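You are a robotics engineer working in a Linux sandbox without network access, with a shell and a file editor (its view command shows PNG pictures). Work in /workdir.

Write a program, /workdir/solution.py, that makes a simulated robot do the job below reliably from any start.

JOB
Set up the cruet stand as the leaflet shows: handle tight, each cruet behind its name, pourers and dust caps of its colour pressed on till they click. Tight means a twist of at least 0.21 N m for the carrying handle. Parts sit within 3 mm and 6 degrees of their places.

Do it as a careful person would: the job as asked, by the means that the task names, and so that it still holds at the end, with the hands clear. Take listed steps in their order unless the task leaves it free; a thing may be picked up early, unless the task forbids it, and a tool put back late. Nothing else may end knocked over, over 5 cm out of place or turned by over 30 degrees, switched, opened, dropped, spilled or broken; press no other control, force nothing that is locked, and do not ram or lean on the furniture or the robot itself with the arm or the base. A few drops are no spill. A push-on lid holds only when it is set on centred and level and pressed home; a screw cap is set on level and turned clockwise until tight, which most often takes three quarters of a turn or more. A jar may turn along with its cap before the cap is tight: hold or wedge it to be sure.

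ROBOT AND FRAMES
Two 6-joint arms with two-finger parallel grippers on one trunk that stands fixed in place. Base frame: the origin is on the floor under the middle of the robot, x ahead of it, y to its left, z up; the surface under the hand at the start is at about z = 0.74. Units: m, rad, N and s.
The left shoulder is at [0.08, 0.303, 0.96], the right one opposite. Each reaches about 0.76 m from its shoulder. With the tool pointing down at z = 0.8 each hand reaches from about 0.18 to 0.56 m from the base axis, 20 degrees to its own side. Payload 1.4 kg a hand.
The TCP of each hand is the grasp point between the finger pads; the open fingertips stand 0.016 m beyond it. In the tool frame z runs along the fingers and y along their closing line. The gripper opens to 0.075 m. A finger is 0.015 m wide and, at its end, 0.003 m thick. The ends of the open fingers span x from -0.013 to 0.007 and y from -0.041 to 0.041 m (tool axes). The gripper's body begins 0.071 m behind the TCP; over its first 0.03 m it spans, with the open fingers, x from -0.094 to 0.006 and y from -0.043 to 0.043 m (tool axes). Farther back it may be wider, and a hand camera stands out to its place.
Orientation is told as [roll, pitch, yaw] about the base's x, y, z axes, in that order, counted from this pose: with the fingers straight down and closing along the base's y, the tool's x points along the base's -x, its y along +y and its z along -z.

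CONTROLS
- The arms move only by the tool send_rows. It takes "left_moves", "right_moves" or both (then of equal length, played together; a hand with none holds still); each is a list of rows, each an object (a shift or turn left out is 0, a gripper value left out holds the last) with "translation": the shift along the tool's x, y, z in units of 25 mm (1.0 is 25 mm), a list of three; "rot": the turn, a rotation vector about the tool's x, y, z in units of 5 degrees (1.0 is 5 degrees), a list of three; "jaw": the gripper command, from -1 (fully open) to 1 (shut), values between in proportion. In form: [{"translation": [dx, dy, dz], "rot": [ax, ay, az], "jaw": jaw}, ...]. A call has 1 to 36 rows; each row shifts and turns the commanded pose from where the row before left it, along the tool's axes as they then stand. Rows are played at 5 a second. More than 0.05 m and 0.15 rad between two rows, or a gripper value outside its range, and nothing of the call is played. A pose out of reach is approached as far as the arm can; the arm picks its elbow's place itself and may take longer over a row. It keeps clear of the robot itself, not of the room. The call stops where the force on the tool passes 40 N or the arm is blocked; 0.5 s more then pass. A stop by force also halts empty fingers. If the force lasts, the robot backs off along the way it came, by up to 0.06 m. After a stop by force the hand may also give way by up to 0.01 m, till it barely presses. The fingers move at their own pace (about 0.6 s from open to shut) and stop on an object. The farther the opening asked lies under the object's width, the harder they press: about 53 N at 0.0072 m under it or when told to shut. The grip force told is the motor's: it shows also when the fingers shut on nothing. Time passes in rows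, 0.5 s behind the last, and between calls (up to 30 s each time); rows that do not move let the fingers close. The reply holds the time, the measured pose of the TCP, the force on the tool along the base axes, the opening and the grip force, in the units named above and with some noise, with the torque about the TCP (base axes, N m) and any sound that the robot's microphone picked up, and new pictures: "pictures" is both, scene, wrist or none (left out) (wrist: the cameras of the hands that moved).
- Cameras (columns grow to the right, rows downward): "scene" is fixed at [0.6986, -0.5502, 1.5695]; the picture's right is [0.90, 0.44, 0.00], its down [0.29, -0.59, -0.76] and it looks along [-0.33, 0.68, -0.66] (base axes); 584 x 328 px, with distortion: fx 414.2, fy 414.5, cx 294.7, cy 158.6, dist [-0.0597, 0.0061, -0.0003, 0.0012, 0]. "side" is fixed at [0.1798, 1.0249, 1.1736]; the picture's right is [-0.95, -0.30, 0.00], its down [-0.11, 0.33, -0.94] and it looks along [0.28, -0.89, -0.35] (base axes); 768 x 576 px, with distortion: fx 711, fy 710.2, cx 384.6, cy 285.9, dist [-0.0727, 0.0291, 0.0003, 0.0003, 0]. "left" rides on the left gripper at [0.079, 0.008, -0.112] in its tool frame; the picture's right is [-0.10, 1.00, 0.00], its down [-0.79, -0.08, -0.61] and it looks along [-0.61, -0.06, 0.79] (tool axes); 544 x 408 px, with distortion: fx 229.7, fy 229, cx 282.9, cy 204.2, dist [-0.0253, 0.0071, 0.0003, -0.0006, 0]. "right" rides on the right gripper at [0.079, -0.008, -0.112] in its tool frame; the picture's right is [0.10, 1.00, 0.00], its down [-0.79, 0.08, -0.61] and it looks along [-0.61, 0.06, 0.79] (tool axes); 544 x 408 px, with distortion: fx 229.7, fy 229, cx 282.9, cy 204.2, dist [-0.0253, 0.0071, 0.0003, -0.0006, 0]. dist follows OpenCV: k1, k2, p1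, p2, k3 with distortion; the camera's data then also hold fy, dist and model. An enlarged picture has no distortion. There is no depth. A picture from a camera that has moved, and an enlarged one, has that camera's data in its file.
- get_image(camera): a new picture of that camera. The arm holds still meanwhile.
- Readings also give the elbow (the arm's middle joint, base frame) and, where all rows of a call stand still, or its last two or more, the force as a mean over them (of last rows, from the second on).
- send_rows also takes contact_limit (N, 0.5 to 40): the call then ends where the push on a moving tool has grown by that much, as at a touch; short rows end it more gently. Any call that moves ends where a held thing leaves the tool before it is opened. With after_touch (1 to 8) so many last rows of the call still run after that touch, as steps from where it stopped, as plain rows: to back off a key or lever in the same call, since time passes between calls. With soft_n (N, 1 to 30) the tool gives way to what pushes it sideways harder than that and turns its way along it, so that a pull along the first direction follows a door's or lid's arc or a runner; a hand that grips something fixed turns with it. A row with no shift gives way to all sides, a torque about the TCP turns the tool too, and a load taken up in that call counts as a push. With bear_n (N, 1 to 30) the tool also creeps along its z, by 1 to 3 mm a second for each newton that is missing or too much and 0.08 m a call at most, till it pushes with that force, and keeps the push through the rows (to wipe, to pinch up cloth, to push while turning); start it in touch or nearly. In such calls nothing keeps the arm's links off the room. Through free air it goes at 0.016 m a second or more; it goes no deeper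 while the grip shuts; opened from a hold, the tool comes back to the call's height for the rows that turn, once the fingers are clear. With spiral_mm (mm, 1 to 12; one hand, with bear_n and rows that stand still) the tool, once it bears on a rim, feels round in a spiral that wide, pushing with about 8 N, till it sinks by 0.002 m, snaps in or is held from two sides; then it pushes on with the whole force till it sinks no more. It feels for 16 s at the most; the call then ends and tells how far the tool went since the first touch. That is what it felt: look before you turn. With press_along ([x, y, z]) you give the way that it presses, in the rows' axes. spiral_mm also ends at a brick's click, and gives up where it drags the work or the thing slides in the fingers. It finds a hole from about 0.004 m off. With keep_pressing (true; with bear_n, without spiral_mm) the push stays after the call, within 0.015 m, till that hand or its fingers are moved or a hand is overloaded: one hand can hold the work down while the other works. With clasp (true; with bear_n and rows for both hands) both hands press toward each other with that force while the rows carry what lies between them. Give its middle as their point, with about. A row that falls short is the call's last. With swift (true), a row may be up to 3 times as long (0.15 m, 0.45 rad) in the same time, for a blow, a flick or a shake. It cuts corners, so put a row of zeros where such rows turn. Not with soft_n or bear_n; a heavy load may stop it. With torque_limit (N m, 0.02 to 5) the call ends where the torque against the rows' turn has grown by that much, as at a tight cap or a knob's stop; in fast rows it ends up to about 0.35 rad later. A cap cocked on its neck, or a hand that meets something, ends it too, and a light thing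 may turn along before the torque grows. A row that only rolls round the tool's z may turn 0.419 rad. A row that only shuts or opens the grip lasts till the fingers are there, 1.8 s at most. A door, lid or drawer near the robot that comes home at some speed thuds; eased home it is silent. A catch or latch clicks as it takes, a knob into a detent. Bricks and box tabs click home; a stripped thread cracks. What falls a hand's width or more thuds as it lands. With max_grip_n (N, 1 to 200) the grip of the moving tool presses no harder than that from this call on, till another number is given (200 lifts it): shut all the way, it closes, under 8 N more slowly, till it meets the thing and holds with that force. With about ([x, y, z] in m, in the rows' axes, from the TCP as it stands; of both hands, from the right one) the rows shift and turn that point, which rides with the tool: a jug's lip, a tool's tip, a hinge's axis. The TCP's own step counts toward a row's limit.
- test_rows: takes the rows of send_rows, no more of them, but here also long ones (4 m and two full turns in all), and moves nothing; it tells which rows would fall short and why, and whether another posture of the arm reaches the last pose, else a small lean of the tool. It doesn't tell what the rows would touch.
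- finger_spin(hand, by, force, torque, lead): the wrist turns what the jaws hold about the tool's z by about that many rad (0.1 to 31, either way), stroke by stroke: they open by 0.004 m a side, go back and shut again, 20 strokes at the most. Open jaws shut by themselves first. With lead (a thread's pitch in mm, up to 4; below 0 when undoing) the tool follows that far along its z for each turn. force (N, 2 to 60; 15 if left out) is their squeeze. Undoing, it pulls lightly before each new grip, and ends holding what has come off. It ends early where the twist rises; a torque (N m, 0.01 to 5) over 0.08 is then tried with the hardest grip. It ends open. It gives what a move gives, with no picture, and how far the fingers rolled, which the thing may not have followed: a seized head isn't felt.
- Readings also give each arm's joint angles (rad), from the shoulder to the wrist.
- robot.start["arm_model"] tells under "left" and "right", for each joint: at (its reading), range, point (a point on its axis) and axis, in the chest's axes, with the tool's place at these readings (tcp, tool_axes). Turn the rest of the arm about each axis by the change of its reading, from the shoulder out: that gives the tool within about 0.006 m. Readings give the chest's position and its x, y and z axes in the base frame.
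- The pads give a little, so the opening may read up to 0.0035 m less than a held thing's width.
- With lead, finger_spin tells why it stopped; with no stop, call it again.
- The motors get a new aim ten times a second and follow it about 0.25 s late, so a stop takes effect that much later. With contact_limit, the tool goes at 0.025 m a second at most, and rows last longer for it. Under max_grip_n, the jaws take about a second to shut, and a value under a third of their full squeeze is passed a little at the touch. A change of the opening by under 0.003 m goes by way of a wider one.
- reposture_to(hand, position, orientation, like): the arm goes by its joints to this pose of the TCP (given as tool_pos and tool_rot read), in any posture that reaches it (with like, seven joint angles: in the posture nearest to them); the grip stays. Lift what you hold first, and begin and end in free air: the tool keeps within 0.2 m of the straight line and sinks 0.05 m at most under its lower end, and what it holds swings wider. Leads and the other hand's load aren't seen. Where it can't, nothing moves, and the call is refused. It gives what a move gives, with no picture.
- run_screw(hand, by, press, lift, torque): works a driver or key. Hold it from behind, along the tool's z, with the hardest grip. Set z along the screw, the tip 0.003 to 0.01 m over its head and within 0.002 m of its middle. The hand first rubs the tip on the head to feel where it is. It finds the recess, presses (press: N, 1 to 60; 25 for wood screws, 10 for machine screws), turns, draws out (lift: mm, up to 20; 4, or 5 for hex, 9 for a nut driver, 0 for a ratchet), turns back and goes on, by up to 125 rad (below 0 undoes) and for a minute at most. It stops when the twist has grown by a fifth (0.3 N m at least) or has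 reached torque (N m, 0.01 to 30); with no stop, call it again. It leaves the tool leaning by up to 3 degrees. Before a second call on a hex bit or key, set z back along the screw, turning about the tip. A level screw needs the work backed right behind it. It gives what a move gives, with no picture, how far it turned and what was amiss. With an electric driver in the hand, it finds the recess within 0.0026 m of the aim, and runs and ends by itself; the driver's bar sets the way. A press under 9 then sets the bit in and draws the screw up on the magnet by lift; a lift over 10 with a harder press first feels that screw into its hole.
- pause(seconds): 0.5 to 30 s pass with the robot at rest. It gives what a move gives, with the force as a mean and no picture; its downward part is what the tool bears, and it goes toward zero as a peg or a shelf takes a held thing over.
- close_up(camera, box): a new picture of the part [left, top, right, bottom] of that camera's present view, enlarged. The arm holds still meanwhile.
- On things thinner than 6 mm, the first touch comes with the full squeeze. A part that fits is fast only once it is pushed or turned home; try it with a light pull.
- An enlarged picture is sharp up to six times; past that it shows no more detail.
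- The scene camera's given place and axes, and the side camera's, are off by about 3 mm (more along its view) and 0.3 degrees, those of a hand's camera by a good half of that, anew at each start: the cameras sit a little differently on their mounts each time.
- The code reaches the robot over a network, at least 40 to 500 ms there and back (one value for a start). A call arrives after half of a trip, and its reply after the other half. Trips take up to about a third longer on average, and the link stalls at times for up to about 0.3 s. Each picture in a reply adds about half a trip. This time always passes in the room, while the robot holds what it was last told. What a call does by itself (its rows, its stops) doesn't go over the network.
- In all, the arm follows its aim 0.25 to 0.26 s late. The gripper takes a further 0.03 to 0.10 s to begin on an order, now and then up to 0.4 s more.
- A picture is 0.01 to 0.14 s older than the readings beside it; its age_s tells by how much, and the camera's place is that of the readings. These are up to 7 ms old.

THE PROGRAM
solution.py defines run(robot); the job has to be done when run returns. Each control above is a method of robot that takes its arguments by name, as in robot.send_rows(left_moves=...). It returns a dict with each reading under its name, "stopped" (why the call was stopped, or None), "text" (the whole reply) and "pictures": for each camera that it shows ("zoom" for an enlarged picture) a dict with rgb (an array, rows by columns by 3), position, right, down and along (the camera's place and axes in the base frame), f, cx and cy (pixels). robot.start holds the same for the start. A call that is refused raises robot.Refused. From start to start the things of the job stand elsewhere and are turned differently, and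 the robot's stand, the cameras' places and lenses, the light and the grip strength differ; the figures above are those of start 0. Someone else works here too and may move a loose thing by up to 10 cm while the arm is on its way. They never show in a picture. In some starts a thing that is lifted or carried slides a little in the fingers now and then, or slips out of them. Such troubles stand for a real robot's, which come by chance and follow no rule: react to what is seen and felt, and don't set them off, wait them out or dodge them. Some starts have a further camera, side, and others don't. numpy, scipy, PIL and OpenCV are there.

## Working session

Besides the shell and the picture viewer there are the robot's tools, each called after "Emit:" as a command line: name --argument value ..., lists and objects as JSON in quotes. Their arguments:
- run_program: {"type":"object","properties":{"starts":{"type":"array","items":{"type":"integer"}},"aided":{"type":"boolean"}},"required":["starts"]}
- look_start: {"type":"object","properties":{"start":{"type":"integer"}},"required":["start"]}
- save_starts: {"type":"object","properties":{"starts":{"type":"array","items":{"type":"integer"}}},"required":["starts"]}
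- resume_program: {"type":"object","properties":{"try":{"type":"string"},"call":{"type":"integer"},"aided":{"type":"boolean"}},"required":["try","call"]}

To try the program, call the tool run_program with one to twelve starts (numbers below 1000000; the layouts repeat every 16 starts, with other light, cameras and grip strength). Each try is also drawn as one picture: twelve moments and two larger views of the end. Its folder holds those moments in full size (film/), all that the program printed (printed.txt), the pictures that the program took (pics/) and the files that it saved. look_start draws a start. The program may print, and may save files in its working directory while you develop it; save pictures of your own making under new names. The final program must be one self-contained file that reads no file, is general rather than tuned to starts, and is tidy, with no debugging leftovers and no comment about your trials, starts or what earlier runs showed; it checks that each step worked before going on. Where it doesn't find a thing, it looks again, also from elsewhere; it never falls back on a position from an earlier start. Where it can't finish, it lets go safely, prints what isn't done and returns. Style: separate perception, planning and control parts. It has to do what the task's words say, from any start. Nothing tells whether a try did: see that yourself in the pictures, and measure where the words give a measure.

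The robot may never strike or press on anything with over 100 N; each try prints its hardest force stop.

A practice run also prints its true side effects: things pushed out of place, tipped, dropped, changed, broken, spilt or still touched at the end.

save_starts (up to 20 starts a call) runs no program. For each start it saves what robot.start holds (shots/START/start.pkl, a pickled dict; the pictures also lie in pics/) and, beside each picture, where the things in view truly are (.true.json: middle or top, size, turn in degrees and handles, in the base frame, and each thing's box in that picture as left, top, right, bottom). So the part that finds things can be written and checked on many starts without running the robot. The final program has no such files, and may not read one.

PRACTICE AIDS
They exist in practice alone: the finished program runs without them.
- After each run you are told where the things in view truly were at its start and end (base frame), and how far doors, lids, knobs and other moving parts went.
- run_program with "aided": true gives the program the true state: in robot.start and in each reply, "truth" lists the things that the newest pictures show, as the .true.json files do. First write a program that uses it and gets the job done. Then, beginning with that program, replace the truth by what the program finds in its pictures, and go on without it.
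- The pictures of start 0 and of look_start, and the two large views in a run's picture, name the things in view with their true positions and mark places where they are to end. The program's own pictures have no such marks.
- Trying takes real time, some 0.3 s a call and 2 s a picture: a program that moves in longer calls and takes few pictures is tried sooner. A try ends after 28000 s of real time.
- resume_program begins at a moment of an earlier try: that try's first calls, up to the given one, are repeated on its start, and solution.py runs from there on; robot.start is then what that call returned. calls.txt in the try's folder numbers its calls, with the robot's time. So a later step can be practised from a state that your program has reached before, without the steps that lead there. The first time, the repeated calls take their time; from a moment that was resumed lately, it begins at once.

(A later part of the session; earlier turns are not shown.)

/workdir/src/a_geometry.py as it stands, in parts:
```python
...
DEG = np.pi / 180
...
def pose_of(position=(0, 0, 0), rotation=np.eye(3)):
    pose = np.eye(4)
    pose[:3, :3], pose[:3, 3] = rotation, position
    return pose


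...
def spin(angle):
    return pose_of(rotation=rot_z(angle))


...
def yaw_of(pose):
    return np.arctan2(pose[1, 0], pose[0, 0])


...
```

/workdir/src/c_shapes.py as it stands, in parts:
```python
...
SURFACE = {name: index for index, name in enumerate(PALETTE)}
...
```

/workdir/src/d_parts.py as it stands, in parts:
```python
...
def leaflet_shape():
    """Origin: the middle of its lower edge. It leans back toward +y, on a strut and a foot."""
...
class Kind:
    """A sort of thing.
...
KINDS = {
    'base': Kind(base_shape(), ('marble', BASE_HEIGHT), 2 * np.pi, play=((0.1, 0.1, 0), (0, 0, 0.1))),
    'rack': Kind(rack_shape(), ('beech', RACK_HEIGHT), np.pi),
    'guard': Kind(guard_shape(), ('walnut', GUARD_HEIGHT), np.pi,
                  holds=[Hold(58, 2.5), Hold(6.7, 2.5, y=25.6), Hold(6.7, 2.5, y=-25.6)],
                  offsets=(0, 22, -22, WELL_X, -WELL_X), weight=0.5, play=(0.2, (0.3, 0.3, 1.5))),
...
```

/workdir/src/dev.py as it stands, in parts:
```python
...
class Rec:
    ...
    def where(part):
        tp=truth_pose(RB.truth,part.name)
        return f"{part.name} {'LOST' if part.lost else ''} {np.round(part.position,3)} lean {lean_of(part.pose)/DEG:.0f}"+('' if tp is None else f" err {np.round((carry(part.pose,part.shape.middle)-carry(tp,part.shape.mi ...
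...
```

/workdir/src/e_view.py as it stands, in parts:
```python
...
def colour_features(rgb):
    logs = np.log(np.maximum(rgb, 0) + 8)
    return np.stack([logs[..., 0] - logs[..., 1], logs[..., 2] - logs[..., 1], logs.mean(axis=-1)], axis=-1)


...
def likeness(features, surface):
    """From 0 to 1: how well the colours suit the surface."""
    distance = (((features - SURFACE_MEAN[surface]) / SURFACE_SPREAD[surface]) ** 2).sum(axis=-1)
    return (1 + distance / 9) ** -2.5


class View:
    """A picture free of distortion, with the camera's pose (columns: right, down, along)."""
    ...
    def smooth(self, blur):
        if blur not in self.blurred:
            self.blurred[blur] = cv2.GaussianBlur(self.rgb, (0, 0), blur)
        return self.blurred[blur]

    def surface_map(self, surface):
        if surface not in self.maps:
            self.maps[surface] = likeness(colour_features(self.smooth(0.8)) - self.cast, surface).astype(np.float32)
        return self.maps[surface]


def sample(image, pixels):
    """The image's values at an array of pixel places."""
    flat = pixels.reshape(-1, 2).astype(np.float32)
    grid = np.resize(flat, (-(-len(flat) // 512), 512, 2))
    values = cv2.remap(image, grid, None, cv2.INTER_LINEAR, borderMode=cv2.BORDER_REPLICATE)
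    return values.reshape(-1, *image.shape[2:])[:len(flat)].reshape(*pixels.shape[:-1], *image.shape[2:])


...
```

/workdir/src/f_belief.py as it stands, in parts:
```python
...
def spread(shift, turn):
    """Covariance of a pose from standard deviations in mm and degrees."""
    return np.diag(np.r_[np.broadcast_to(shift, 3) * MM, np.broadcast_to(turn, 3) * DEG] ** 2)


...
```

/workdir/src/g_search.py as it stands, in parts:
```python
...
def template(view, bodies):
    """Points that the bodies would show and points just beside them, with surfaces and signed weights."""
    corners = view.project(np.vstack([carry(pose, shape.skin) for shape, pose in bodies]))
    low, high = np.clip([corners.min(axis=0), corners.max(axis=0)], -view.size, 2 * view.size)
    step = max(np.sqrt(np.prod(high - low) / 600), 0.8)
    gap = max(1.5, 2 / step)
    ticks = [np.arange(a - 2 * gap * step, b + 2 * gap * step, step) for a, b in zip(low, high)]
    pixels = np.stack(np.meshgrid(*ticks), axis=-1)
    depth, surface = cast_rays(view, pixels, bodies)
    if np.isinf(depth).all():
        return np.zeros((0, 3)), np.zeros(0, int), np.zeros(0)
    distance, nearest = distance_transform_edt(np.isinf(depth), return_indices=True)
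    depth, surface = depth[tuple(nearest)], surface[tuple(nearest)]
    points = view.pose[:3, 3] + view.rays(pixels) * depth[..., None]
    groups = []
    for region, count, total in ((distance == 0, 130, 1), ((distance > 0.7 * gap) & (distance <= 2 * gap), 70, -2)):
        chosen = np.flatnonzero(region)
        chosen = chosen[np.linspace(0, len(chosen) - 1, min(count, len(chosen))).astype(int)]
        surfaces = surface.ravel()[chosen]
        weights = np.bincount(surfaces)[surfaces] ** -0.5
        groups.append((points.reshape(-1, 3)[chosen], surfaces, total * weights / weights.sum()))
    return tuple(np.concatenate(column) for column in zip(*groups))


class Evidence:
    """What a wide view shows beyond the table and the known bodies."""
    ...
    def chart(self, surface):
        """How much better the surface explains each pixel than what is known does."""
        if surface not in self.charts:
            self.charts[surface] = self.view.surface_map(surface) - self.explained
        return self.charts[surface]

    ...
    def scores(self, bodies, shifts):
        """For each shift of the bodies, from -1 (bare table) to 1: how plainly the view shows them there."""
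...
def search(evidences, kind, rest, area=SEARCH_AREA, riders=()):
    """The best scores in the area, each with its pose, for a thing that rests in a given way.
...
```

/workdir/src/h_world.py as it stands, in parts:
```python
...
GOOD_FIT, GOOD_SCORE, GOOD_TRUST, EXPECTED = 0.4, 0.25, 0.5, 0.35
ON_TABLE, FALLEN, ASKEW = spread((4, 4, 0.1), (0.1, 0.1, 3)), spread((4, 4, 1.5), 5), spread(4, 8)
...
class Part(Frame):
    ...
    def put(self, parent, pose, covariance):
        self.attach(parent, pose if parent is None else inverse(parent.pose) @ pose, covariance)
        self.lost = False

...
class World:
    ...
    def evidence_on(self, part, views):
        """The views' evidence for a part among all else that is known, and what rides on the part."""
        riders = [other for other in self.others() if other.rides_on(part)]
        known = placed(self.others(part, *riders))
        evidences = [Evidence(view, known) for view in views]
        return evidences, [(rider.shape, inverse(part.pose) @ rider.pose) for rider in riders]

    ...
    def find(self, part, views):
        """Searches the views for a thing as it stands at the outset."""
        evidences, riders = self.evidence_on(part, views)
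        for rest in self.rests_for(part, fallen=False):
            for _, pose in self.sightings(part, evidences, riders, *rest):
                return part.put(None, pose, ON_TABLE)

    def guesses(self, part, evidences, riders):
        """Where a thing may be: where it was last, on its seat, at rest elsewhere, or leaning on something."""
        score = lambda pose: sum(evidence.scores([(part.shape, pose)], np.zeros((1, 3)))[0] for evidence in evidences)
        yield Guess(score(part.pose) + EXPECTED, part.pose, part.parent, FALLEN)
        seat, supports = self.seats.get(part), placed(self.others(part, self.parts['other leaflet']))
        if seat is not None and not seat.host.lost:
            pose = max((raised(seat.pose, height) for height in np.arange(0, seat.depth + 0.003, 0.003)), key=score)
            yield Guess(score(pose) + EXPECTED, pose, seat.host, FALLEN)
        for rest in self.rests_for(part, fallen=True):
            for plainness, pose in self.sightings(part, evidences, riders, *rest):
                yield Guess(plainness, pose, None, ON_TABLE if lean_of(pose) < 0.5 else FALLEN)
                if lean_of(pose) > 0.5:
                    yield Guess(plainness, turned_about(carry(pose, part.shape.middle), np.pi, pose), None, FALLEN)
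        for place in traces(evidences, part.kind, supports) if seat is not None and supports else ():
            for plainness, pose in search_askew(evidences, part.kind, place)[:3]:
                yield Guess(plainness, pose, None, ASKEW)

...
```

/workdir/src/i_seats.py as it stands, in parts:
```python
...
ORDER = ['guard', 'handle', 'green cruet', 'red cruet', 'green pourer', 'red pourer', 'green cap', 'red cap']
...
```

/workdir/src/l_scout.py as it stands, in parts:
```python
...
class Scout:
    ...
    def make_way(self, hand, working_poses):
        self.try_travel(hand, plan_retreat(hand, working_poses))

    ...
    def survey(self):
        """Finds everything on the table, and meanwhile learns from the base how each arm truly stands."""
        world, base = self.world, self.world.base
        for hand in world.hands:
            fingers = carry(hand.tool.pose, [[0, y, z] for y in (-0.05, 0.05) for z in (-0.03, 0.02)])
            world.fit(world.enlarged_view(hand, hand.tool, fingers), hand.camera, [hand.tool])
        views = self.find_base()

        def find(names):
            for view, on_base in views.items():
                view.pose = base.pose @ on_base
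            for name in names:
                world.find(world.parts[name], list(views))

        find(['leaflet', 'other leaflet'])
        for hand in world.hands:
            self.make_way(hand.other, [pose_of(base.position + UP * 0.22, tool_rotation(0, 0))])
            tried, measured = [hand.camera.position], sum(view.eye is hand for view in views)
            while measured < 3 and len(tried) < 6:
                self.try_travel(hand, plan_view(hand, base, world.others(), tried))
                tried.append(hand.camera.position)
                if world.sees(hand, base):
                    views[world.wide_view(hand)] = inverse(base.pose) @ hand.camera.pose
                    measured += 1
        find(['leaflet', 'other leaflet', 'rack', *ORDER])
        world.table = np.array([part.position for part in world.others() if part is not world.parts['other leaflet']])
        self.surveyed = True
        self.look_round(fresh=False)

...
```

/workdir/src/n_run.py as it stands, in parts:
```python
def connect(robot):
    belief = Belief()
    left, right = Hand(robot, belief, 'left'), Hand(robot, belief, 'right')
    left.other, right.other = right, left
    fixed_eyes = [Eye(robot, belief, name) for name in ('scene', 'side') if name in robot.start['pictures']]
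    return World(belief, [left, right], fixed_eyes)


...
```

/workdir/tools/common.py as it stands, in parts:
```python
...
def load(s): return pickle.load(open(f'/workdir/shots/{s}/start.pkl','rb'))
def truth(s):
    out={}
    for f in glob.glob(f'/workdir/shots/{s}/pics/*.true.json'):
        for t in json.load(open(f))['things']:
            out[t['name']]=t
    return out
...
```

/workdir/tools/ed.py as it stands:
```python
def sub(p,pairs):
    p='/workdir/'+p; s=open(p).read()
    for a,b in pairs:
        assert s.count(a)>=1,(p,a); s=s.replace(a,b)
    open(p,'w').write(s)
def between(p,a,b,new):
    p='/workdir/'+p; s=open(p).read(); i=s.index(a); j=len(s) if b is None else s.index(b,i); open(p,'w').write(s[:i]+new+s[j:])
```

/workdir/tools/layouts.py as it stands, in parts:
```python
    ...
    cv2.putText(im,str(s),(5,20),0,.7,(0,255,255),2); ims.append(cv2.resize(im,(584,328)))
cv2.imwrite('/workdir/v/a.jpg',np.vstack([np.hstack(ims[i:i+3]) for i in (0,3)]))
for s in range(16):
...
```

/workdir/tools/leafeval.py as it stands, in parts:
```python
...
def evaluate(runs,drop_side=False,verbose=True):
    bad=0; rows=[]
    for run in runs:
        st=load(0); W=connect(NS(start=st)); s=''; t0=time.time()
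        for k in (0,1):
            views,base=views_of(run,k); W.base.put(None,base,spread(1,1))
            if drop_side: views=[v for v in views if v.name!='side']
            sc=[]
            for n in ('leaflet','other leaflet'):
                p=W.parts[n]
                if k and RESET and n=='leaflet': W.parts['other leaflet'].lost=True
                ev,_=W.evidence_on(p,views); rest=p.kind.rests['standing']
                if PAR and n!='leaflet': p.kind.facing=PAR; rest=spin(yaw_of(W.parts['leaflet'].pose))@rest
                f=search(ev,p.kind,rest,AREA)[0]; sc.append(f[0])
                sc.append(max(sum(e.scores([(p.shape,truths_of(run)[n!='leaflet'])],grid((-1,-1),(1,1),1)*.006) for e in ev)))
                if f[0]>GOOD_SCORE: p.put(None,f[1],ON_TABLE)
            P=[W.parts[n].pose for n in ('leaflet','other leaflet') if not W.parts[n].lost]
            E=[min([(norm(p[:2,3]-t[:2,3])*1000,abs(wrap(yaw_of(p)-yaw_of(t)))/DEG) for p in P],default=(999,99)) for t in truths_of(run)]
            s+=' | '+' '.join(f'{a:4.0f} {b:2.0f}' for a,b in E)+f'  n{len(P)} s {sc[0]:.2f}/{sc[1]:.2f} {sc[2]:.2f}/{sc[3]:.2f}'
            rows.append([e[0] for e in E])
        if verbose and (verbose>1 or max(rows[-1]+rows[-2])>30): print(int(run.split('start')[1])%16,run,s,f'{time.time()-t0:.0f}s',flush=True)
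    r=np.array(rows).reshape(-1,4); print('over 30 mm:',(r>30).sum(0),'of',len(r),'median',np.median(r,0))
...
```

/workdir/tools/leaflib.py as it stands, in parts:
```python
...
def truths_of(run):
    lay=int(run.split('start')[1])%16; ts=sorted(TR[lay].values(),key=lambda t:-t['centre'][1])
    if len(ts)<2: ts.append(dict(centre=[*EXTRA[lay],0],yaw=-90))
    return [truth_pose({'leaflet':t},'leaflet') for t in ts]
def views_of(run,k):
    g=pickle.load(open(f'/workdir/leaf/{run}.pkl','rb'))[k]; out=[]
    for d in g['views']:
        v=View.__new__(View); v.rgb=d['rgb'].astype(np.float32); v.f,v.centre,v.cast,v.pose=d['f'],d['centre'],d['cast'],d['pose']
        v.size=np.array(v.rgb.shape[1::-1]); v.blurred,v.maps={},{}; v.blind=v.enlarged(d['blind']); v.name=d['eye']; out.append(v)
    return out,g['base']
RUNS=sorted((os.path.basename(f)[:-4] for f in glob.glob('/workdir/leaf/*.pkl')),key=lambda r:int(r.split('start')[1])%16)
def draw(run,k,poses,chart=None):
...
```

```bash
cd /workdir && sed -n 1,20p src/d_parts.py; sed -n 68,199p src/d_parts.py; sed -n 1,90p src/j_plan.py; grep -n "PALETTE" -A22 src/c_shapes.py | head -50; python - <<'E'
import pickle
TR=pickle.load(open('/workdir/leaf/truth.pk','rb'))
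for k in sorted(TR): print(k,[(t['centre'],t['yaw']) for t in TR[k].values()])
E
```

```text
# ======================================================================================
# Perception: the parts, the things around them and the robot (sizes in mm)
# ======================================================================================

TABLE_Z = 0.74
BASE_HEIGHT, WELL_X, WELL_FLOOR, POST_SHOULDER, STUD_TOP = 24, 47, 16, 70, 94.3
GUARD_HEIGHT, HANDLE_LENGTH, CRUET_HEIGHT, PLUG_LENGTH, SPOUT_TOP, RACK_HEIGHT = 12, 120, 128, 16, 46, 28
LEAFLET_LEAN = 28 * DEG
GRIPPER_BALLS = np.array([(-44, 0, -130), (-45, 0, -70), (-5, 0, -15), (70, 0, -120)]) * MM
BALL_RADII = np.array([42, 35, 48, 55, 55, 60, 55, 55, 55, 80, 50, 35]) * MM


def base_shape():
    """Origin: on the table under the post. The names lie toward -y, the green one toward -x."""
    shape = Shape().block(87.82, 44.9, 1.1, 24, 'marble', 'marble side', 0.3, y=-9.1)
    for sign, colour in ((-1, 'green'), (1, 'red')):
        shape.patch(*sorted((sign * 16.15, sign * 77.95)), -47.98, -30.16, 24.7, colour)
        shape.bore(sign * WELL_X, 0, 23.07, WELL_FLOOR, 24, 'marble side', 0.15)

def rack_shape():
    return Shape().block(83, 28, 0, RACK_HEIGHT, 'beech', 'beech side').solid_box(83, 28, 0, RACK_HEIGHT)


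def leaflet_shape():
    """Origin: the middle of its lower edge. It leans back toward +y, on a strut and a foot."""
    lean = rot_x(-LEAFLET_LEAN)
    shape = Shape().face((-210, 0, 0), (420, 0, 0), lean[:, 2] * 299, 'paper')
    shape.outline([lean @ (x, 0, z) for x, z in ((-210, 0), (210, 0), (210, 299), (-210, 299))], 1)
    shape.face((-210, 2, 0), (420, 0, 0), (0, 190, 0), 'marble side')
    shape.face((-210, 150, 0), (420, 0, 0), lean[:, 2] * 200 - (0, 148, 0), 'marble side')
    return shape.solid_box(212, 9, 0, 302, y=6, rotation=lean).solid_box(212, 55, 0, 130, y=135)


def trunk_shape():
    """The robot's beam, mast and shoulders, in the base frame."""
    shape = Shape().block(160, 420, 700, 860, 'gripper', 'gripper').solid_box(163, 432, 700, 885)
    shape.solid_box(100, 400, 885, 920, x=35).solid_rods((50, 900, 1300), x=30)
    for y in (-300, 300):
        shape.solid_rods((60, 900, 1030), x=60, y=y)
    return shape


@lru_cache(maxsize=None)
def gripper_shape(opening):
    """What the hand's camera sees of the gripper, in the tool frame, for an opening in mm."""
    shape = Shape()
    # height, extent in x, inner and outer face; then the trust in the edges up to the next level
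    levels = [(15.1, -6.4, 5.6, 0.1, 2.9, 1), (-12.2, -27.1, 5.8, 0.1, 7.6, 0.3),
              (-54.7, -63, 8.5, 4, 22.7, 0), (-68, -108, 8.5, 4, 24, 0)]
    for sign in (-1, 1):
        rings = [[(x, sign * (opening / 2 + y), z) for x, y in ((x1, y0), (x1, y1), (x0, y1), (x0, y0))]
                 for z, x0, x1, y0, y1, _ in levels]
        shape.outline(rings[0], 1)
        for lower, upper, level in zip(rings, rings[1:], levels):
            shape.hull(lower + upper, 'gripper')
            shape.lines += [(np.array(a) * MM, np.array(b) * MM, level[-1]) for a, b in zip(lower, upper)]
    shape.hull([(x, y, z) for x in (-92, 8) for y in (-64, 64) for z in (-64, -100)], 'gripper')
    return shape.solid_box(60, 64, -100, 16, x=-50)


@lru_cache(maxsize=None)
def gripper_spheres(opening):
    """Spheres (x, y, z, radius in m; tool frame) that fill the gripper and its camera."""
    spheres = []
    for z in (15, 10, 4, -3, -11, -19, -28, -37, -46, -57, -69):
        back = np.interp(z, (-47, -39, -27, -12, 15), (-106, -64, -44, -27, -7))
        thickness = np.interp(z, (-55, -12, 15), (23, 7, 2))
        for x in np.linspace(back, 5, 2 + int((5 - back) / 13)):
            spheres += [(x, sign * (opening / 2 + y), z, 1) for sign in (-1, 1) for y in (1, thickness)]
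    spheres += [(x, y, -81, 13) for x in (-80, -61, -42, -23, -4) for y in (-33, -11, 11, 33)]
    spheres += [(-44, 0, z, 34) for z in (-110, -135, -160, -190)] + [(-87, 0, -102, 18)]
    spheres += [(x, 0, -125, 9) for x in (5, 20, 35, 50, 65)] + [(86, y, -122, 18) for y in (-8, 8)]
    return np.array(spheres) * MM


def arm_balls(hand, poses):
    """Centres of the coarse balls (BALL_RADII) that fill the arm at each tool pose, from the wrist's on."""
    q = hand.posture(poses)
    level = np.c_[np.cos(q[:, 0]), np.sin(q[:, 0]), np.zeros(len(q))]
    shoulder, pitch = q[:, 1:2], q[:, 1:4].sum(axis=1, keepdims=True) - np.pi
    ahead, above = level * np.cos(pitch) - UP * np.sin(pitch), level * np.sin(pitch) + UP * np.cos(pitch)
    wrist = poses[:, :3, 3] - poses[:, :3, :3] @ WRIST_TO_TCP
    bend = wrist + WRIST_DROP * above
    root = hand.root_as_read[:3, 3]
    elbow = root + level * (SHOULDER_OUT + UPPER_ARM * np.sin(shoulder)) + UP * UPPER_ARM * np.cos(shoulder)
    links = [wrist + 0.065 * ahead, wrist - 0.03 * ahead]
    links += [bend + share * (elbow - bend) for share in (0, 0.33, 0.66, 1)]
    links += [elbow + share * (root - elbow) for share in (0.33, 0.66)]
    return np.stack(links + [poses[:, :3, 3] + poses[:, :3, :3] @ ball for ball in GRIPPER_BALLS], axis=1)


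class Hold:
    """A place to grip: the width there and the height down to which the fingers may reach, both told in a frame
    that may be shifted and rolled from the thing's own."""

    def __init__(self, width, floor, y=0, z=0, roll=0):
        self.width, self.floor = width * MM, floor * MM
        self.frame = pose_of((0, y * MM, z * MM), rot_x(roll * DEG))


class Kind:
    """A sort of thing.

    key: its most telling surface, and that surface's height
    symmetry: the turn that leaves it the same (0: any); facing: the range of its yaw
    holds: where it can be gripped; it goes on its seat by the first
    offsets: places across it to grip; slack: how far it may slide in the fingers
    lift: the rise that frees it from its rest; play: how far it may shift and turn unnoticed
    in_rack: its height when it stands in the rack; on_side: the height and slope of its axis when it lies"""

    def __init__(self, shape, key, symmetry=0.0, facing=None, holds=(), offsets=(0,), slack=5, lift=20,
                 weight=0.0, play=(0.15, 0.15), in_rack=None, on_side=None):
        self.shape, self.symmetry, self.weight, self.play = shape, symmetry, weight, play
        self.key, self.mark, self.facing = SURFACE[key[0]], UP * key[1] * MM, facing or (0, symmetry)
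        self.holds, self.offsets = holds, np.array(offsets) * MM
        self.slack, self.lift = slack * MM, lift * MM
        self.rests = {}
        if in_rack is not None:
            self.rests['in the rack'] = self.resting(in_rack, 0)
        if shape.low[2] > -10 * MM:
            self.rests['standing'] = self.resting(0, 0)
        if on_side is not None:
            self.rests['lying'] = self.resting(on_side[0], (90 - on_side[1]) * DEG)

    def resting(self, height, lean):
        middle = rot_y(lean) @ self.shape.middle
        return pose_of((-middle[0], -middle[1], TABLE_Z + height * MM), rot_y(lean))


TRUNK = trunk_shape()
KINDS = {
    'base': Kind(base_shape(), ('marble', BASE_HEIGHT), 2 * np.pi, play=((0.1, 0.1, 0), (0, 0, 0.1))),
    'rack': Kind(rack_shape(), ('beech', RACK_HEIGHT), np.pi),
    'guard': Kind(guard_shape(), ('walnut', GUARD_HEIGHT), np.pi,
                  holds=[Hold(58, 2.5), Hold(6.7, 2.5, y=25.6), Hold(6.7, 2.5, y=-25.6)],
                  offsets=(0, 22, -22, WELL_X, -WELL_X), weight=0.5, play=(0.2, (0.3, 0.3, 1.5))),
    'handle': Kind(handle_shape(), ('brass', 55), holds=[Hold(30, 95), Hold(9, 45), Hold(18, 3)],
                   slack=9, lift=35, weight=0.7, in_rack=6, on_side=(8.9, 3.7)),
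}
for hue in ('green', 'red'):
    KINDS[hue + ' cruet'] = Kind(cruet_shape(hue), (hue + ' glass', 70),
                                 holds=[Hold(25, 107), Hold(44, 62), Hold(44, 35), Hold(44, 8)],
                                 slack=8, weight=1.2, play=(0.4, 0.7), on_side=(22, 0))
    KINDS[hue + ' pourer'] = Kind(pourer_shape(hue), (hue, 8), holds=[Hold(27.6, 2), Hold(7, 32)], lift=28,
                                  weight=0.1, in_rack=28.2, on_side=(13.9, 0))
    KINDS[hue + ' cap'] = Kind(cap_shape(hue), (hue, 11),
                               holds=[Hold(15, 4), Hold(22, -4.5, z=11, roll=90), Hold(22, -4.5, z=11, roll=-90)],
                               offsets=(0, 3, -3), slack=7, on_side=(7.5, 0))
for name in ('leaflet', 'other leaflet'):
    KINDS[name] = Kind(leaflet_shape(), ('paper', 130), 2 * np.pi, facing=(-165 * DEG, -15 * DEG))


# ======================================================================================
# Planning: free room, routes, grasps and viewpoints
# ======================================================================================

WALL_BEHIND_LEAFLET = Shape().solid_box(550, 50, 0, 700, y=270)
FAR = 0.03
GRIP_POINT = np.array([-1.5, 0, 10]) * MM
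FINGER_ENDS = np.array([[6, 0, 16], [-8, 0, 16]]) * MM
MAX_OPENING, RELEASE_PLAY, NARROW_PLAY = 0.075, 0.012, 0.007
HOVER, LEAD_IN = 0.045, 0.018

# Grip: the tool's pose in a part's frame, the part's width there, and by how much more the fingers are opened.
# Transfer: who takes a part and how, with the tool's poses at which it is put down.
Grip = namedtuple('Grip', 'pose width play', defaults=[0.017])
Transfer = namedtuple('Transfer', 'cost hand grip onward')
NO_TRANSFER = Transfer(np.inf, None, None, None)


def sight(eyes, points, parts):
    """For each eye, the share of the points that no part hides."""
    shares = np.linspace(0.02, 0.8, 28)[:, None, None, None] ** 1.5
    blocked = distance_to(placed(parts), points + shares * (eyes[:, None] - points), MM) < 0
    return 1 - blocked.any(axis=0).mean(axis=1)


class Room:
    """The room that a hand has among the obstacles, with a given opening and with what it carries.
    The other arm counts at the tool poses given for it."""

    def __init__(self, hand, obstacles, opening, load=None, other_at=None):
        self.hand, self.things = hand, placed(obstacles) + [(TRUNK, np.eye(4))]
        self.things += [(WALL_BEHIND_LEAFLET, thing.pose) for thing in obstacles if thing.kind is KINDS['leaflet']]
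        self.spheres = gripper_spheres(round(opening / MM))
        if load is not None:
            skin = carry(load.local, load.shape.skin)
            self.spheres = np.vstack([self.spheres, np.c_[skin, np.zeros(len(skin))]])
        self.tips = np.nonzero(self.spheres[:, 2] > -0.005)[0]
        self.least_margin = np.clip(hand.margin(hand.tool.pose) - 0.02, -0.05, 0.03)
        self.other_arm = None if other_at is None else arm_balls(hand.other, np.array(other_at))

    def arm_gap(self, balls):
        gaps = norm(balls[:, :, None, None] - self.other_arm) - BALL_RADII[:, None, None] - BALL_RADII
        return gaps.min(axis=(1, 2, 3), initial=1.0)

    def clearance(self, poses, support=None):
        """Least distance to anything at each tool pose, up to FAR; -1 out of reach.
        Given a support's height, the fingertips may come close to that level."""
        result = np.full(len(poses), -1.0)
        reached = self.hand.margin(poses) > self.least_margin
        poses = poses[reached]
        balls = arm_balls(self.hand, poses)
        points = self.spheres[:, :3] @ poses[:, :3, :3].transpose(0, 2, 1) + poses[:, None, :3, 3]
        if support is not None:
            heights = points[:, self.tips, 2] - support
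            points[:, self.tips, 2] += np.where((heights > 0.002) & (heights < 0.012), 0.012 - heights, 0)
        points, radii = np.concatenate([points, balls[:, :3]], axis=1), np.r_[self.spheres[:, 3], BALL_RADII[:3]]
        gaps = np.minimum(distance_to(self.things, points, FAR + 0.02), points[..., 2] - TABLE_Z) - radii
        result[reached] = np.minimum(np.where(gaps + radii >= FAR + 0.02, FAR, gaps).min(axis=1), FAR)
        if self.other_arm is not None:
            result[reached] = np.minimum(result[reached], self.arm_gap(balls))
        return result


def heading_of(hand, pose):
    """The azimuth of the tool, counted the way the wrist can turn."""
    reach = pose[:3, 3] - hand.root.position
    azimuth = np.arctan2(reach[1], reach[0])
    return azimuth + wrap(np.arctan2(-pose[0, 1], pose[1, 1]) - azimuth)


def blend(hand, start, end, shares):
    """Poses between two; a held thing that is upright at both stays upright."""
    headings = [heading_of(hand, pose) for pose in (start, end)]
    first, last = (rot_z(-heading) @ pose[:3, :3] for heading, pose in zip(headings, (start, end)))
    tip = vector_of(last @ first.T)
    rotation = lambda share: rot_z(np.interp(share, (0, 1), headings)) @ rot_of(share * tip) @ first
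    return np.array([pose_of(start[:3, 3] + share * (end - start)[:3, 3], rotation(share)) for share in shares])


def span(hand, start, end):
    """About how far the farthest part of the hand travels between two poses."""
    turn = abs(heading_of(hand, end) - heading_of(hand, start)) + abs(lean_of(end) - lean_of(start))
    return norm(end[:3, 3] - start[:3, 3]) + 0.12 * turn


def straight(hand, start, end, step):
    count = int(np.ceil(span(hand, start, end) / step + 1e-6))
    return blend(hand, start, end, np.arange(1, count + 1) / count)
8:PALETTE = {
9-    'table': ((-0.12, 0.17, 4.62), (0.06, 0.06, 0.45)),
10-    'gripper': ((0.02, 0.04, 4.02), (0.06, 0.06, 0.40)),
11-    'marble': ((0.04, 0.00, 5.12), (0.05, 0.05, 0.30)),
12-    'marble side': ((0.03, 0.02, 4.65), (0.06, 0.06, 0.40)),
13-    'green': ((-0.37, -0.54, 4.32), (0.15, 0.20, 0.45)),
14-    'red': ((0.85, 0.05, 4.20), (0.25, 0.10, 0.48)),
15-    'green glass': ((-0.13, -0.25, 4.43), (0.11, 0.14, 0.32)),
16-    'red glass': ((0.27, -0.04, 4.42), (0.14, 0.07, 0.32)),
17-    'brass': ((0.29, -0.83, 4.32), (0.11, 0.28, 0.55)),
18-    'walnut': ((0.26, -0.12, 4.15), (0.09, 0.08, 0.40)),
19-    'walnut side': ((0.23, -0.09, 3.77), (0.09, 0.08, 0.40)),
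20-    'beech': ((0.30, -0.30, 4.85), (0.08, 0.10, 0.35)),
21-    'beech side': ((0.29, -0.30, 4.43), (0.08, 0.10, 0.35)),
22-    'steel': ((0.02, 0.03, 4.30), (0.08, 0.07, 0.60)),
23-    'rubber': ((0.02, 0.07, 3.73), (0.07, 0.07, 0.40)),
24-    'paper': ((0.04, -0.01, 5.08), (0.06, 0.05, 0.35)),
25-}
26:SURFACE = {name: index for index, name in enumerate(PALETTE)}
27:SURFACE_MEAN = np.array([mean for mean, _ in PALETTE.values()], np.float32)
28:SURFACE_SPREAD = np.array([spread for _, spread in PALETTE.values()], np.float32)
29-
30-
31-class Shape:
32-    """A rigid model, built from sizes in mm: surfaces and edges to be seen, and solids to keep clear of."""
33-
34-    def __init__(self):
35-        self.faces, self.cones, self.holes, self.lines, self.rings = [], [], [], [], []
36-        self.solids, self.skin = [], np.zeros((0, 3))
37-
38-    def solid_box(self, half_x, half_y, z0, z1, x=0, y=0, rotation=np.eye(3)):
39-        place = pose_of(rotation @ np.array([x, y, (z0 + z1) / 2]) * MM, rotation)
40-        half = np.array([half_x, half_y, (z1 - z0) / 2]) * MM
41-        self.solids.append((inverse(place), half))
42-        ticks = [np.linspace(-size, size, 2 + int(size / 0.008)) for size in half]
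43-        grid = np.stack(np.meshgrid(*ticks), axis=-1).reshape(-1, 3)
44-        return self.cover(carry(place, grid[np.isclose(np.abs(grid), half).sum(axis=1) >= 2]))
45-
46-    def solid_rods(self, *rods, x=0, y=0):
47-        """Upright cylinders, each as (radius, bottom, top)."""
48-        ring = np.array([rot_z(angle)[:, 0] for angle in np.arange(10) * np.pi / 5])
49-        for radius, z0, z1 in np.array(rods) * MM:
50-            middle = np.array([x * MM, y * MM, (z0 + z1) / 2])
0 [([0.721, 0.112, 0.873], -90.0)]
1 [([0.716, -0.019, 0.873], -89.0), ([0.738, -0.57, 0.873], -90.0)]
2 [([0.642, 0.117, 0.873], -93.0)]
3 [([0.717, -0.096, 0.873], -92.0), ([0.738, -0.57, 0.873], -90.0)]
4 [([0.611, 0.14, 0.873], -87.0), ([0.638, -0.57, 0.873], -90.0)]
5 [([0.761, 0.097, 0.873], -86.0), ([0.788, -0.57, 0.873], -90.0)]
6 [([0.619, 0.13, 0.873], -90.0), ([0.639, -0.47, 0.873], -90.0)]
7 [([0.677, 0.035, 0.873], -88.0)]
8 [([0.6, 0.07, 0.873], -93.0), ([0.638, -0.52, 0.873], -90.0)]
9 [([0.66, 0.149, 0.873], -95.0), ([0.689, -0.52, 0.873], -90.0)]
10 [([0.679, 0.088, 0.873], -90.0), ([0.688, -0.52, 0.873], -90.0)]
11 [([0.662, -0.018, 0.873], -93.0)]
12 [([0.698, 0.145, 0.873], -91.0)]
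13 [([0.672, 0.131, 0.873], -92.0)]
14 [([0.331, -0.643, 0.873], -135.0), ([0.712, -0.241, 0.873], -133.0)]
15 [([0.764, 0.019, 0.873], -88.0)]
```

```bash
cd /workdir/tools && cat > /tmp/x.py <<'E'
from ed import *
sub('src/c_shapes.py',[("""    'paper': ((0.04, -0.01, 5.08), (0.06, 0.05, 0.35)),
""","""    'paper': ((0.04, -0.01, 5.08), (0.06, 0.05, 0.35)),
    'blank paper': ((0.04, -0.01, 5.20), (0.07, 0.06, 0.50)),
""")])
sub('src/e_view.py',[("""        return self.maps[surface]

""","""        return self.maps[surface]

    def print_map(self):
        \"\"\"From 0 to 1: how like printed paper each pixel is. Only its print tells a leaflet from a white wall.\"\"\"
        ground = cv2.morphologyEx(self.smooth(0.8), cv2.MORPH_CLOSE, np.ones((15, 15)))
        paper = likeness(colour_features(ground) - self.cast, SURFACE['blank paper']).astype(np.float32)
        ink = self.smooth(0.8).sum(axis=2) < 0.85 * ground.sum(axis=2)
        return paper * np.minimum(cv2.GaussianBlur(ink * paper, (0, 0), 10) / 0.1, 1)

""")])
sub('src/g_search.py',[("""            self.charts[surface] = self.view.surface_map(surface) - self.explained
""","""            shown = self.view.print_map() if surface == SURFACE['paper'] else self.view.surface_map(surface)
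            self.charts[surface] = shown - self.explained
""")])
sub('src/d_parts.py',[("""for name in ('leaflet', 'other leaflet'):
    KINDS[name] = Kind(leaflet_shape(), ('paper', 130), 2 * np.pi, facing=(-165 * DEG, -15 * DEG))
""","""KINDS['leaflet'] = Kind(leaflet_shape(), ('paper', 130), facing=(-165 * DEG, -15 * DEG))
KINDS['other leaflet'] = Kind(leaflet_shape(), ('paper', 130))
""")])
sub('src/h_world.py',[("""    def guesses(self""","""    def find_leaflets(self, views):
        \"\"\"Searches the views for the two leaflets, which face the same way.\"\"\"
        first, second = self.parts['leaflet'], self.parts['other leaflet']
        first.lost = second.lost = True
        self.find(first, views)
        if not first.lost:
            rest = spin(yaw_of(first.pose)) @ second.kind.rests['standing']
            score, pose = search(self.evidence_on(second, views)[0], second.kind, rest)[0]
            if score > GOOD_SCORE:
                second.put(None, pose, ON_TABLE)

    def guesses(self""")])
E
PYTHONPATH=. python /tmp/x.py; cd ..; grep -n "symmetry" src/*.py | grep -v d_parts; grep -n "def spin" -A3 src/a_geometry.py; cat tools/lib.py | head -30
```

```text
src/i_seats.py:42:        yaw -= wrap(yaw, part.kind.symmetry) if part.kind.symmetry else 0
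src/j_plan.py:148:    return np.array([spin(angle) for angle in np.arange(0, 2 * np.pi - 1e-6, kind.symmetry or 10 * DEG)])
src/m_job.py:131:                hand.wiggle(part.position, force, (3 if part.kind.symmetry else 9) * DEG)
64:def spin(angle):
65-    return pose_of(rotation=rot_z(angle))
66-
67-
from common import *
import sys,os,time
for f in sorted(glob.glob('/workdir/src/[0a-z]_*.py')): exec(compile(open(f).read(),f,'exec'))
exec(open('/workdir/src/dev.py').read())
from types import SimpleNamespace as NS
def meta(run): return pickle.load(open(f'/workdir/runs/{run}/meta.pkl','rb'))
def truths(L):
    T={}; out=[]
    for n,k,r in L:
        T=dict(T)
        for t in r.get('truth') or []: T[t['name']]=t
        out.append(T)
    return out
```

```bash
cd /workdir/tools && cat > /tmp/x.py <<'E'
from ed import *
between('src/l_scout.py',"        def find(names):","        for hand in world.hands:\n            self.make_way(hand.other, [pose_of(base","""        def aligned_views():
            for view, on_base in views.items():
                view.pose = base.pose @ on_base
            return list(views)

        world.find_leaflets(aligned_views())
""")
sub('src/l_scout.py',[("""        find(['leaflet', 'other leaflet', 'rack', *ORDER])
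""","""        world.find_leaflets(aligned_views())
        for name in ('rack', *ORDER):
            world.find(world.parts[name], list(views))
""")])
between('tools/leafeval.py',"            sc=[]","            P=[","            W.find_leaflets(views)\n")
sub('tools/leafeval.py',[("+f'  n{len(P)} s {sc[0]:.2f}/{sc[1]:.2f} {sc[2]:.2f}/{sc[3]:.2f}'","+f'  n{len(P)}'")])
E
PYTHONPATH=. python /tmp/x.py; (time OMP_NUM_THREADS=1 python leafeval.py 1) > /tmp/l1.txt 2>&1 & cd /workdir/tools; sleep 1; (time OMP_NUM_THREADS=1 python leafeval.py 1 s) > /tmp/l2.txt 2>&1; wait; cat /tmp/l1.txt /tmp/l2.txt
```

```text
0 014_start32  |   13  2   11  2  n2 |    5  2   45  2  n2 4s
1 016_start49  |   17  1   32  0  n2 |    6  2   40  3  n2 4s
2 016_start50  |    5  0   42  3  n2 |    5  0   42  3  n2 4s
3 019_start83  |  289 83  717 85  n1 |   24  5   17  3  n2 4s
3 016_start51  |   13  1   32  3  n2 |    9  5   42  3  n2 4s
3 019_start67  |   17 10  136  8  n2 |   10  5    7  3  n2 4s
3 014_start35  |    3  5  116  7  n2 |    7  4   21  2  n2 4s
5 019_start85  |   11  2  159  2  n2 |   11  2   10  2  n2 4s
7 014_start39  |   20  3   52  5  n2 |    7  1   10  3  n2 4s
9 020_start89  |   13  2   22  7  n2 |    8  2   62  7  n2 4s
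12 019_start76  |    2  1   36  2  n2 |    2  1    4  2  n2 4s
12 014_start44  |   31  2  482  3  n2 |    5  4   21  3  n2 4s
14 014_start46  |   23  4   81  2  n2 |   23  2   80  0  n2 4s
14 019_start78  |   13  4   85  2  n2 |   20  4   92  2  n2 4s
15 014_start47  |    5  0  541  2  n1 |   12  0   24  2  n2 4s
15 019_start79  |   10  2   31  0  n2 |    8  3   37  5  n2 4s
15 016_start63  |    6  0   81  2  n2 |   11  0   78  2  n2 4s
over 30 mm: [ 2 15  0  9] of 37 median [ 7.74 21.54  6.9  17.89]

real	2m31.492s
user	2m30.120s
sys	0m1.022s
0 016_start48  |    6  0   21  0  n2 |    6  3   69  3  n2 3s
0 014_start32  |   14  3   33  3  n2 |   10  3   75  3  n2 3s
1 016_start49  |   20  3   38  2  n2 |    6  2   40  3  n2 3s
2 016_start50  |    4  2   37  5  n2 |    5  0   42  3  n2 3s
3 019_start83  |  289 80  721 82  n1 |   19  7   26  5  n2 3s
3 019_start67  |   18 12  195 10  n2 |   10  5    6  3  n2 3s
3 014_start35  |    3  5  480  7  n1 |    7  4   21  2  n2 3s
5 019_start85  |   27 12  128  8  n2 |    4  4   12  0  n2 3s
5 014_start37  |   14  6  673  2  n1 |    3  1   29  3  n2 3s
6 020_start86  |   12  0   16  0  n2 |    2  0  140  0  n2 3s
7 014_start39  |    5  4   27  2  n2 |   33  6   97  8  n2 3s
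7 020_start87  |    6  0   30  2  n2 |    8  1    8  3  n2 3s
9 016_start57  |    7  0   22  5  n2 |   11  5   34 10  n2 3s
9 014_start41  |    7  0  671  5  n1 |    2  0  677  5  n1 3s
9 020_start89  |   13  2  674  7  n1 |    8  2  674  7  n1 3s
10 014_start42  |   15  5   33  5  n2 |   12  0   11  0  n2 3s
12 014_start44  |   12  3  627  2  n1 |    5  4   21  3  n2 3s
14 014_start46  |   29  2   75  0  n2 |   23  7  105  5  n2 3s
14 019_start78  |  333 75  217 77  n2 |   22  2  294  0  n2 3s
15 014_start47  |    0  0  536  2  n1 |   11  0   14  2  n2 3s
15 019_start79  |   12  0  546  2  n1 |    8  3   87  5  n2 3s
15 016_start63  |    2  2  114  0  n2 |    6  0    2  2  n2 3s
over 30 mm: [ 2 18  1 12] of 37 median [ 7.11 26.73  7.74 20.29]

real	1m56.176s
user	1m54.640s
sys	0m0.518s
```

```bash
cd /workdir/tools && cat > /tmp/c.py <<'E'
from leaflib import *
run=sys.argv[1]; k=int(sys.argv[2])
W=connect(NS(start=load(0))); views,base=views_of(run,k); W.base.put(None,base,spread(1,1))
p=W.parts['leaflet']; ev,_=W.evidence_on(p,views)
f=search(ev,p.kind,p.kind.rests['standing'])
for s,pose in f: print(round(s,2),pose[:2,3],yaw_of(pose)/DEG,[round(float(e.scores([(p.shape,pose)],np.zeros((1,3)))[0]),2) for e in ev])
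for t in truths_of(run): print('true',t[:2,3],[round(float(e.scores([(p.shape,t)],np.zeros((1,3)))[0]),2) for e in ev])
a=draw(run,k,[f[0][1]]); b=draw(run,k,[f[0][1]],lambda v:v.print_map())
cv2.imwrite('/workdir/v/a.jpg',np.vstack([a,b]))
E
PYTHONPATH=.:$PYTHONPATH python /tmp/c.py 019_start83 0
```

```text
0.57 [0.81 0.13] -174.99999999999997 [0.22, 0.05, 0.24]
0.55 [ 0.68 -0.09] -66.66666666666661 [0.18, -0.03, 0.18]
0.53 [0.8  0.12] -174.99999999999997 [0.28, 0.03, 0.25]
0.31 [ 0.62 -0.64] -73.33333333333327 [-0.01, 0.19, 0.12]
true [ 0.62 -0.09] [0.01, 0.09, 0.04]
true [ 0.64 -0.57] [-0.2, 0.2, 0.02]
```

View /workdir/v/a.jpg

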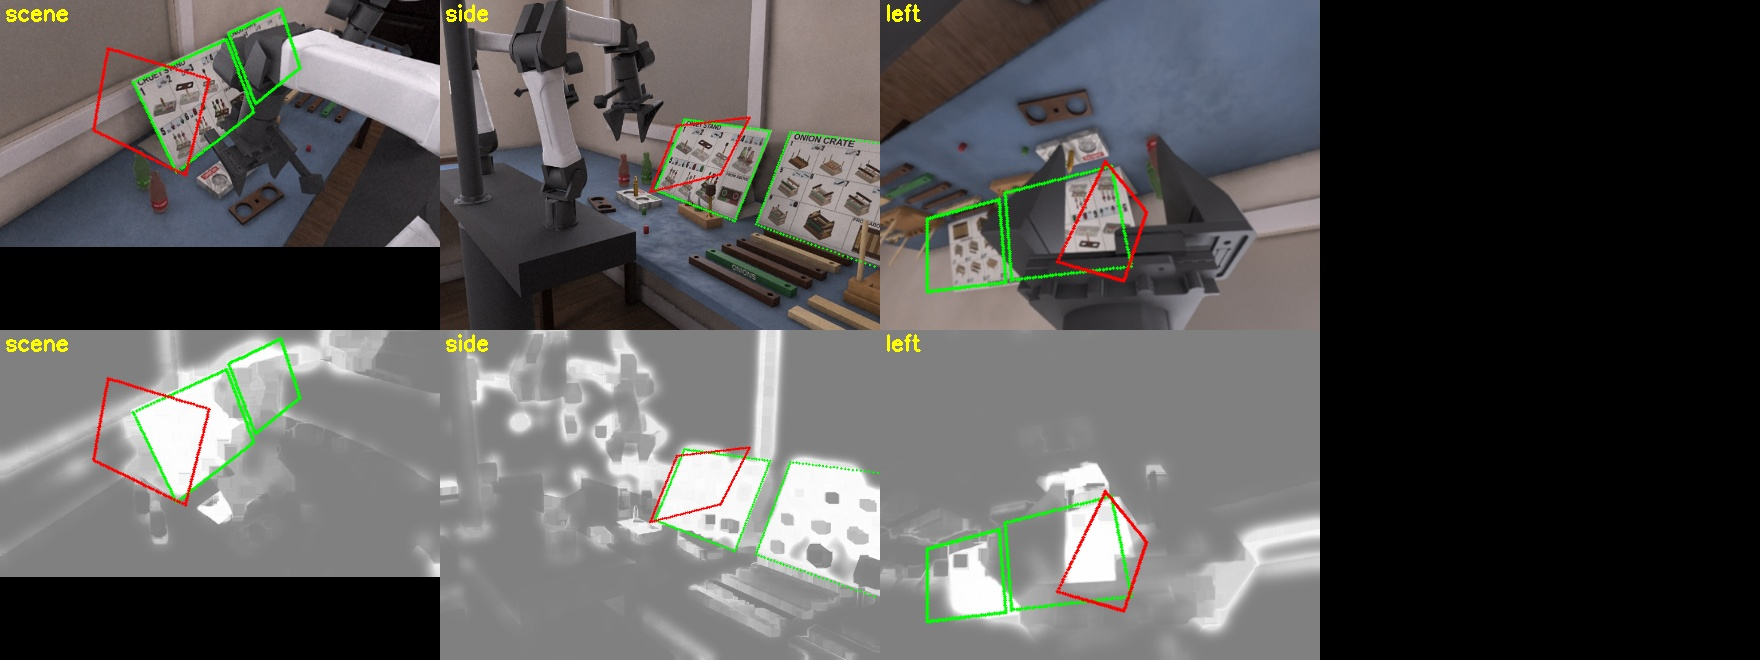

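```bash
cd /workdir/tools && cat > /tmp/b.py <<'E'
import leafeval,lib
from leaflib import *
V=sys.argv[1]; K=int(sys.argv[2]); D=int(sys.argv[3])
def print_map(self):
    ground = cv2.morphologyEx(self.smooth(0.8), cv2.MORPH_CLOSE, np.ones((15, 15)))
    paper = likeness(colour_features(ground) - self.cast, SURFACE['blank paper']).astype(np.float32)
    ink = self.smooth(0.8).sum(axis=2) < 0.85 * ground.sum(axis=2)
    if 'c' in V:
        m=cv2.morphologyEx(np.uint8(ink&(paper>0.3)),cv2.MORPH_CLOSE,np.ones((K,K)))
        m=cv2.morphologyEx(m,cv2.MORPH_OPEN,np.ones((11,11)))
        return paper*cv2.dilate(m,np.ones((D,D)))
    return paper * np.minimum(cv2.GaussianBlur(ink * paper, (0, 0), K) / (D/100), 1)
View.print_map=print_map
if 'w' in V:
    t0=template
    def t(view,bodies):
        p,s,w=t0(view,bodies); return p,s,np.where(w<0,w/2,w)
    lib.template=t; Evidence.scores.__globals__['template']=t
leafeval.evaluate(RUNS,'s' in V,verbose='v' in V)
E
export OMP_NUM_THREADS=1 PYTHONPATH=.:$PYTHONPATH
(for a in "c 25 5" "cw 25 5" "c 35 5"; do echo $a $(python /tmp/b.py $a); done) > /tmp/l1.txt 2>&1 &
(for a in "w 10 10" "g 6 15" "w 6 15"; do echo $a $(python /tmp/b.py $a); done) > /tmp/l2.txt 2>&1; wait; cat /tmp/l1.txt /tmp/l2.txt
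```

```text
c 25 5 over 30 mm: [ 4 16 1 5] of 37 median [ 9.34 28.39 10.34 16.2 ]
cw 25 5 over 30 mm: [ 3 14 4 8] of 37 median [10.96 23.93 10.54 20.07]
c 35 5 over 30 mm: [ 3 12 0 8] of 37 median [ 8.5 23.61 8.32 16.81]
w 10 10 over 30 mm: [ 1 11 0 6] of 37 median [ 6.76 14.52 7.01 14.25]
g 6 15 over 30 mm: [ 1 13 1 8] of 37 median [10.28 20.77 7.4 19.71]
w 6 15 over 30 mm: [ 2 13 1 6] of 37 median [ 7.3 17.07 9.64 18.81]
```

```bash
cd /workdir/tools && cat > /tmp/x.py <<'E'
from ed import *
sub('src/g_search.py',[("""    groups = []
    for region, count, total in ((distance == 0, 130, 1), ((distance > 0.7 * gap) & (distance <= 2 * gap), 70, -2)):
""","""    groups, beside = [], (distance > 0.7 * gap) & (distance <= 2 * gap)
    has_neighbour = SURFACE['paper'] in surface
    for region, count, total in ((distance == 0, 130, 1), (beside, 70, -1 if has_neighbour else -2)):
""")])
E
export OMP_NUM_THREADS=1; PYTHONPATH=. python /tmp/x.py; (python leafeval.py 1) > /tmp/l1.txt 2>&1 & cd /workdir/tools; sleep 1; (python leafeval.py 1 s) > /tmp/l2.txt 2>&1; wait; cat /tmp/l1.txt /tmp/l2.txt
```

```text
0 016_start48  |    2  0   18  0  n2 |    7  2   42  2  n2 4s
0 014_start32  |    5  2   11  2  n2 |    1  2   46  2  n2 4s
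1 016_start49  |   17  1    5  0  n2 |    6  2   40  3  n2 4s
2 016_start50  |    4  2   18  5  n2 |    5  0   42  3  n2 4s
3 019_start83  |   83 25  236 23  n2 |   25  5   21  3  n2 4s
3 016_start51  |    5  2  206  0  n2 |    7  4    4  2  n2 4s
3 014_start35  |    5  0  132  2  n2 |    4  0   16  2  n2 4s
5 019_start85  |   11  2  159  2  n2 |   11  2   10  2  n2 4s
7 014_start39  |   20  3   33  5  n2 |    7  1   14  3  n2 4s
9 020_start89  |    8  2   33  7  n2 |    8  2   25  7  n2 4s
12 014_start44  |   12  3  499  2  n2 |    4  3   13  2  n2 4s
14 014_start46  |   20  4   52  2  n2 |   20  4   57  2  n2 4s
14 019_start78  |   13  4  222  2  n2 |   14  0   52  2  n2 5s
15 014_start47  |    5  0  541  2  n2 |   11  0   14  2  n2 4s
15 016_start63  |    6  0   92  2  n2 |   11  0    3  2  n2 4s
over 30 mm: [ 1 11  0  6] of 37 median [ 6.76 14.52  7.01 14.25]
0 016_start48  |    1  2   35  2  n2 |    2  3   69  3  n2 3s
0 019_start80  |    6  0   13  0  n2 |  148 57  623 57  n2 4s
0 014_start32  |   10  3   38  3  n2 |   10  3  591  3  n2 3s
1 016_start49  |   16  3   20  2  n2 |    6  2   40  3  n2 3s
2 016_start50  |    4  2   37  5  n2 |    5  0   48  3  n2 4s
3 019_start83  |   81 20  465 18  n1 |   25  5   28  3  n2 3s
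3 016_start51  |    5  2  196  0  n2 |    8  5   14  3  n2 3s
3 019_start67  |   30 14  218 12  n2 |   10  5    6  3  n2 3s
3 014_start35  |    5  0  483  2  n2 |   11  4   21  2  n2 3s
5 019_start85  |   13  1  172  3  n2 |    9  4   20  0  n2 3s
5 014_start37  |    3  1   51  3  n2 |    3  1   29  3  n2 3s
9 016_start57  |    7  0    8  5  n2 |   10  3   45  8  n2 3s
9 014_start41  |    7  0   56  5  n2 |    7  0  146  5  n2 3s
9 020_start89  |   13  2  166  7  n2 |    8  0  147  5  n2 3s
12 014_start44  |   12  3  478  2  n2 |    4  1   11  2  n2 3s
14 014_start46  |   16  1   17  3  n2 |   20  4  557  2  n2 3s
14 019_start78  |  234 10  299  8  n2 |   22  2  562  0  n2 3s
15 014_start47  |    5  0  541  2  n2 |   11  0   14  2  n2 3s
15 019_start79  |   12  0  546  2  n1 |    8  3   13  5  n2 3s
15 016_start63  |    2  2  113  0  n2 |    6  0    3  2  n2 4s
over 30 mm: [ 2 16  1 10] of 37 median [ 5.14 20.49  7.04 16.52]
```

```bash
cd /workdir/tools && sed -i "s/^p=W.parts/views=[v for v in views if v.name!='side']; p=W.parts/" /tmp/c.py && PYTHONPATH=.:$PYTHONPATH python /tmp/c.py 019_start80 1
```

```text
1.39 [0.78 0.4 ] -146.66666666666663 [0.33, -0.09, -0.02, 0.33, -0.0, 0.4, 0.45]
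1.39 [0.63 0.11] -86.66666666666661 [0.59, 0.29, 0.14, 0.29, 0.0, 0.04, 0.05]
1.36 [0.77 0.39] -146.66666666666663 [0.29, -0.06, -0.0, 0.31, 0.0, 0.4, 0.4]
1.18 [0.67 0.09] -71.66666666666659 [0.6, 0.19, 0.03, 0.28, 0.0, 0.06, 0.05]
true [0.62 0.11] [0.54, 0.31, 0.15, 0.24, 0.0, 0.02, 0.04]
true [ 0.64 -0.47] [0.19, -0.0, 0.3, 0.05, 0.0, 0.0, 0.0]
```

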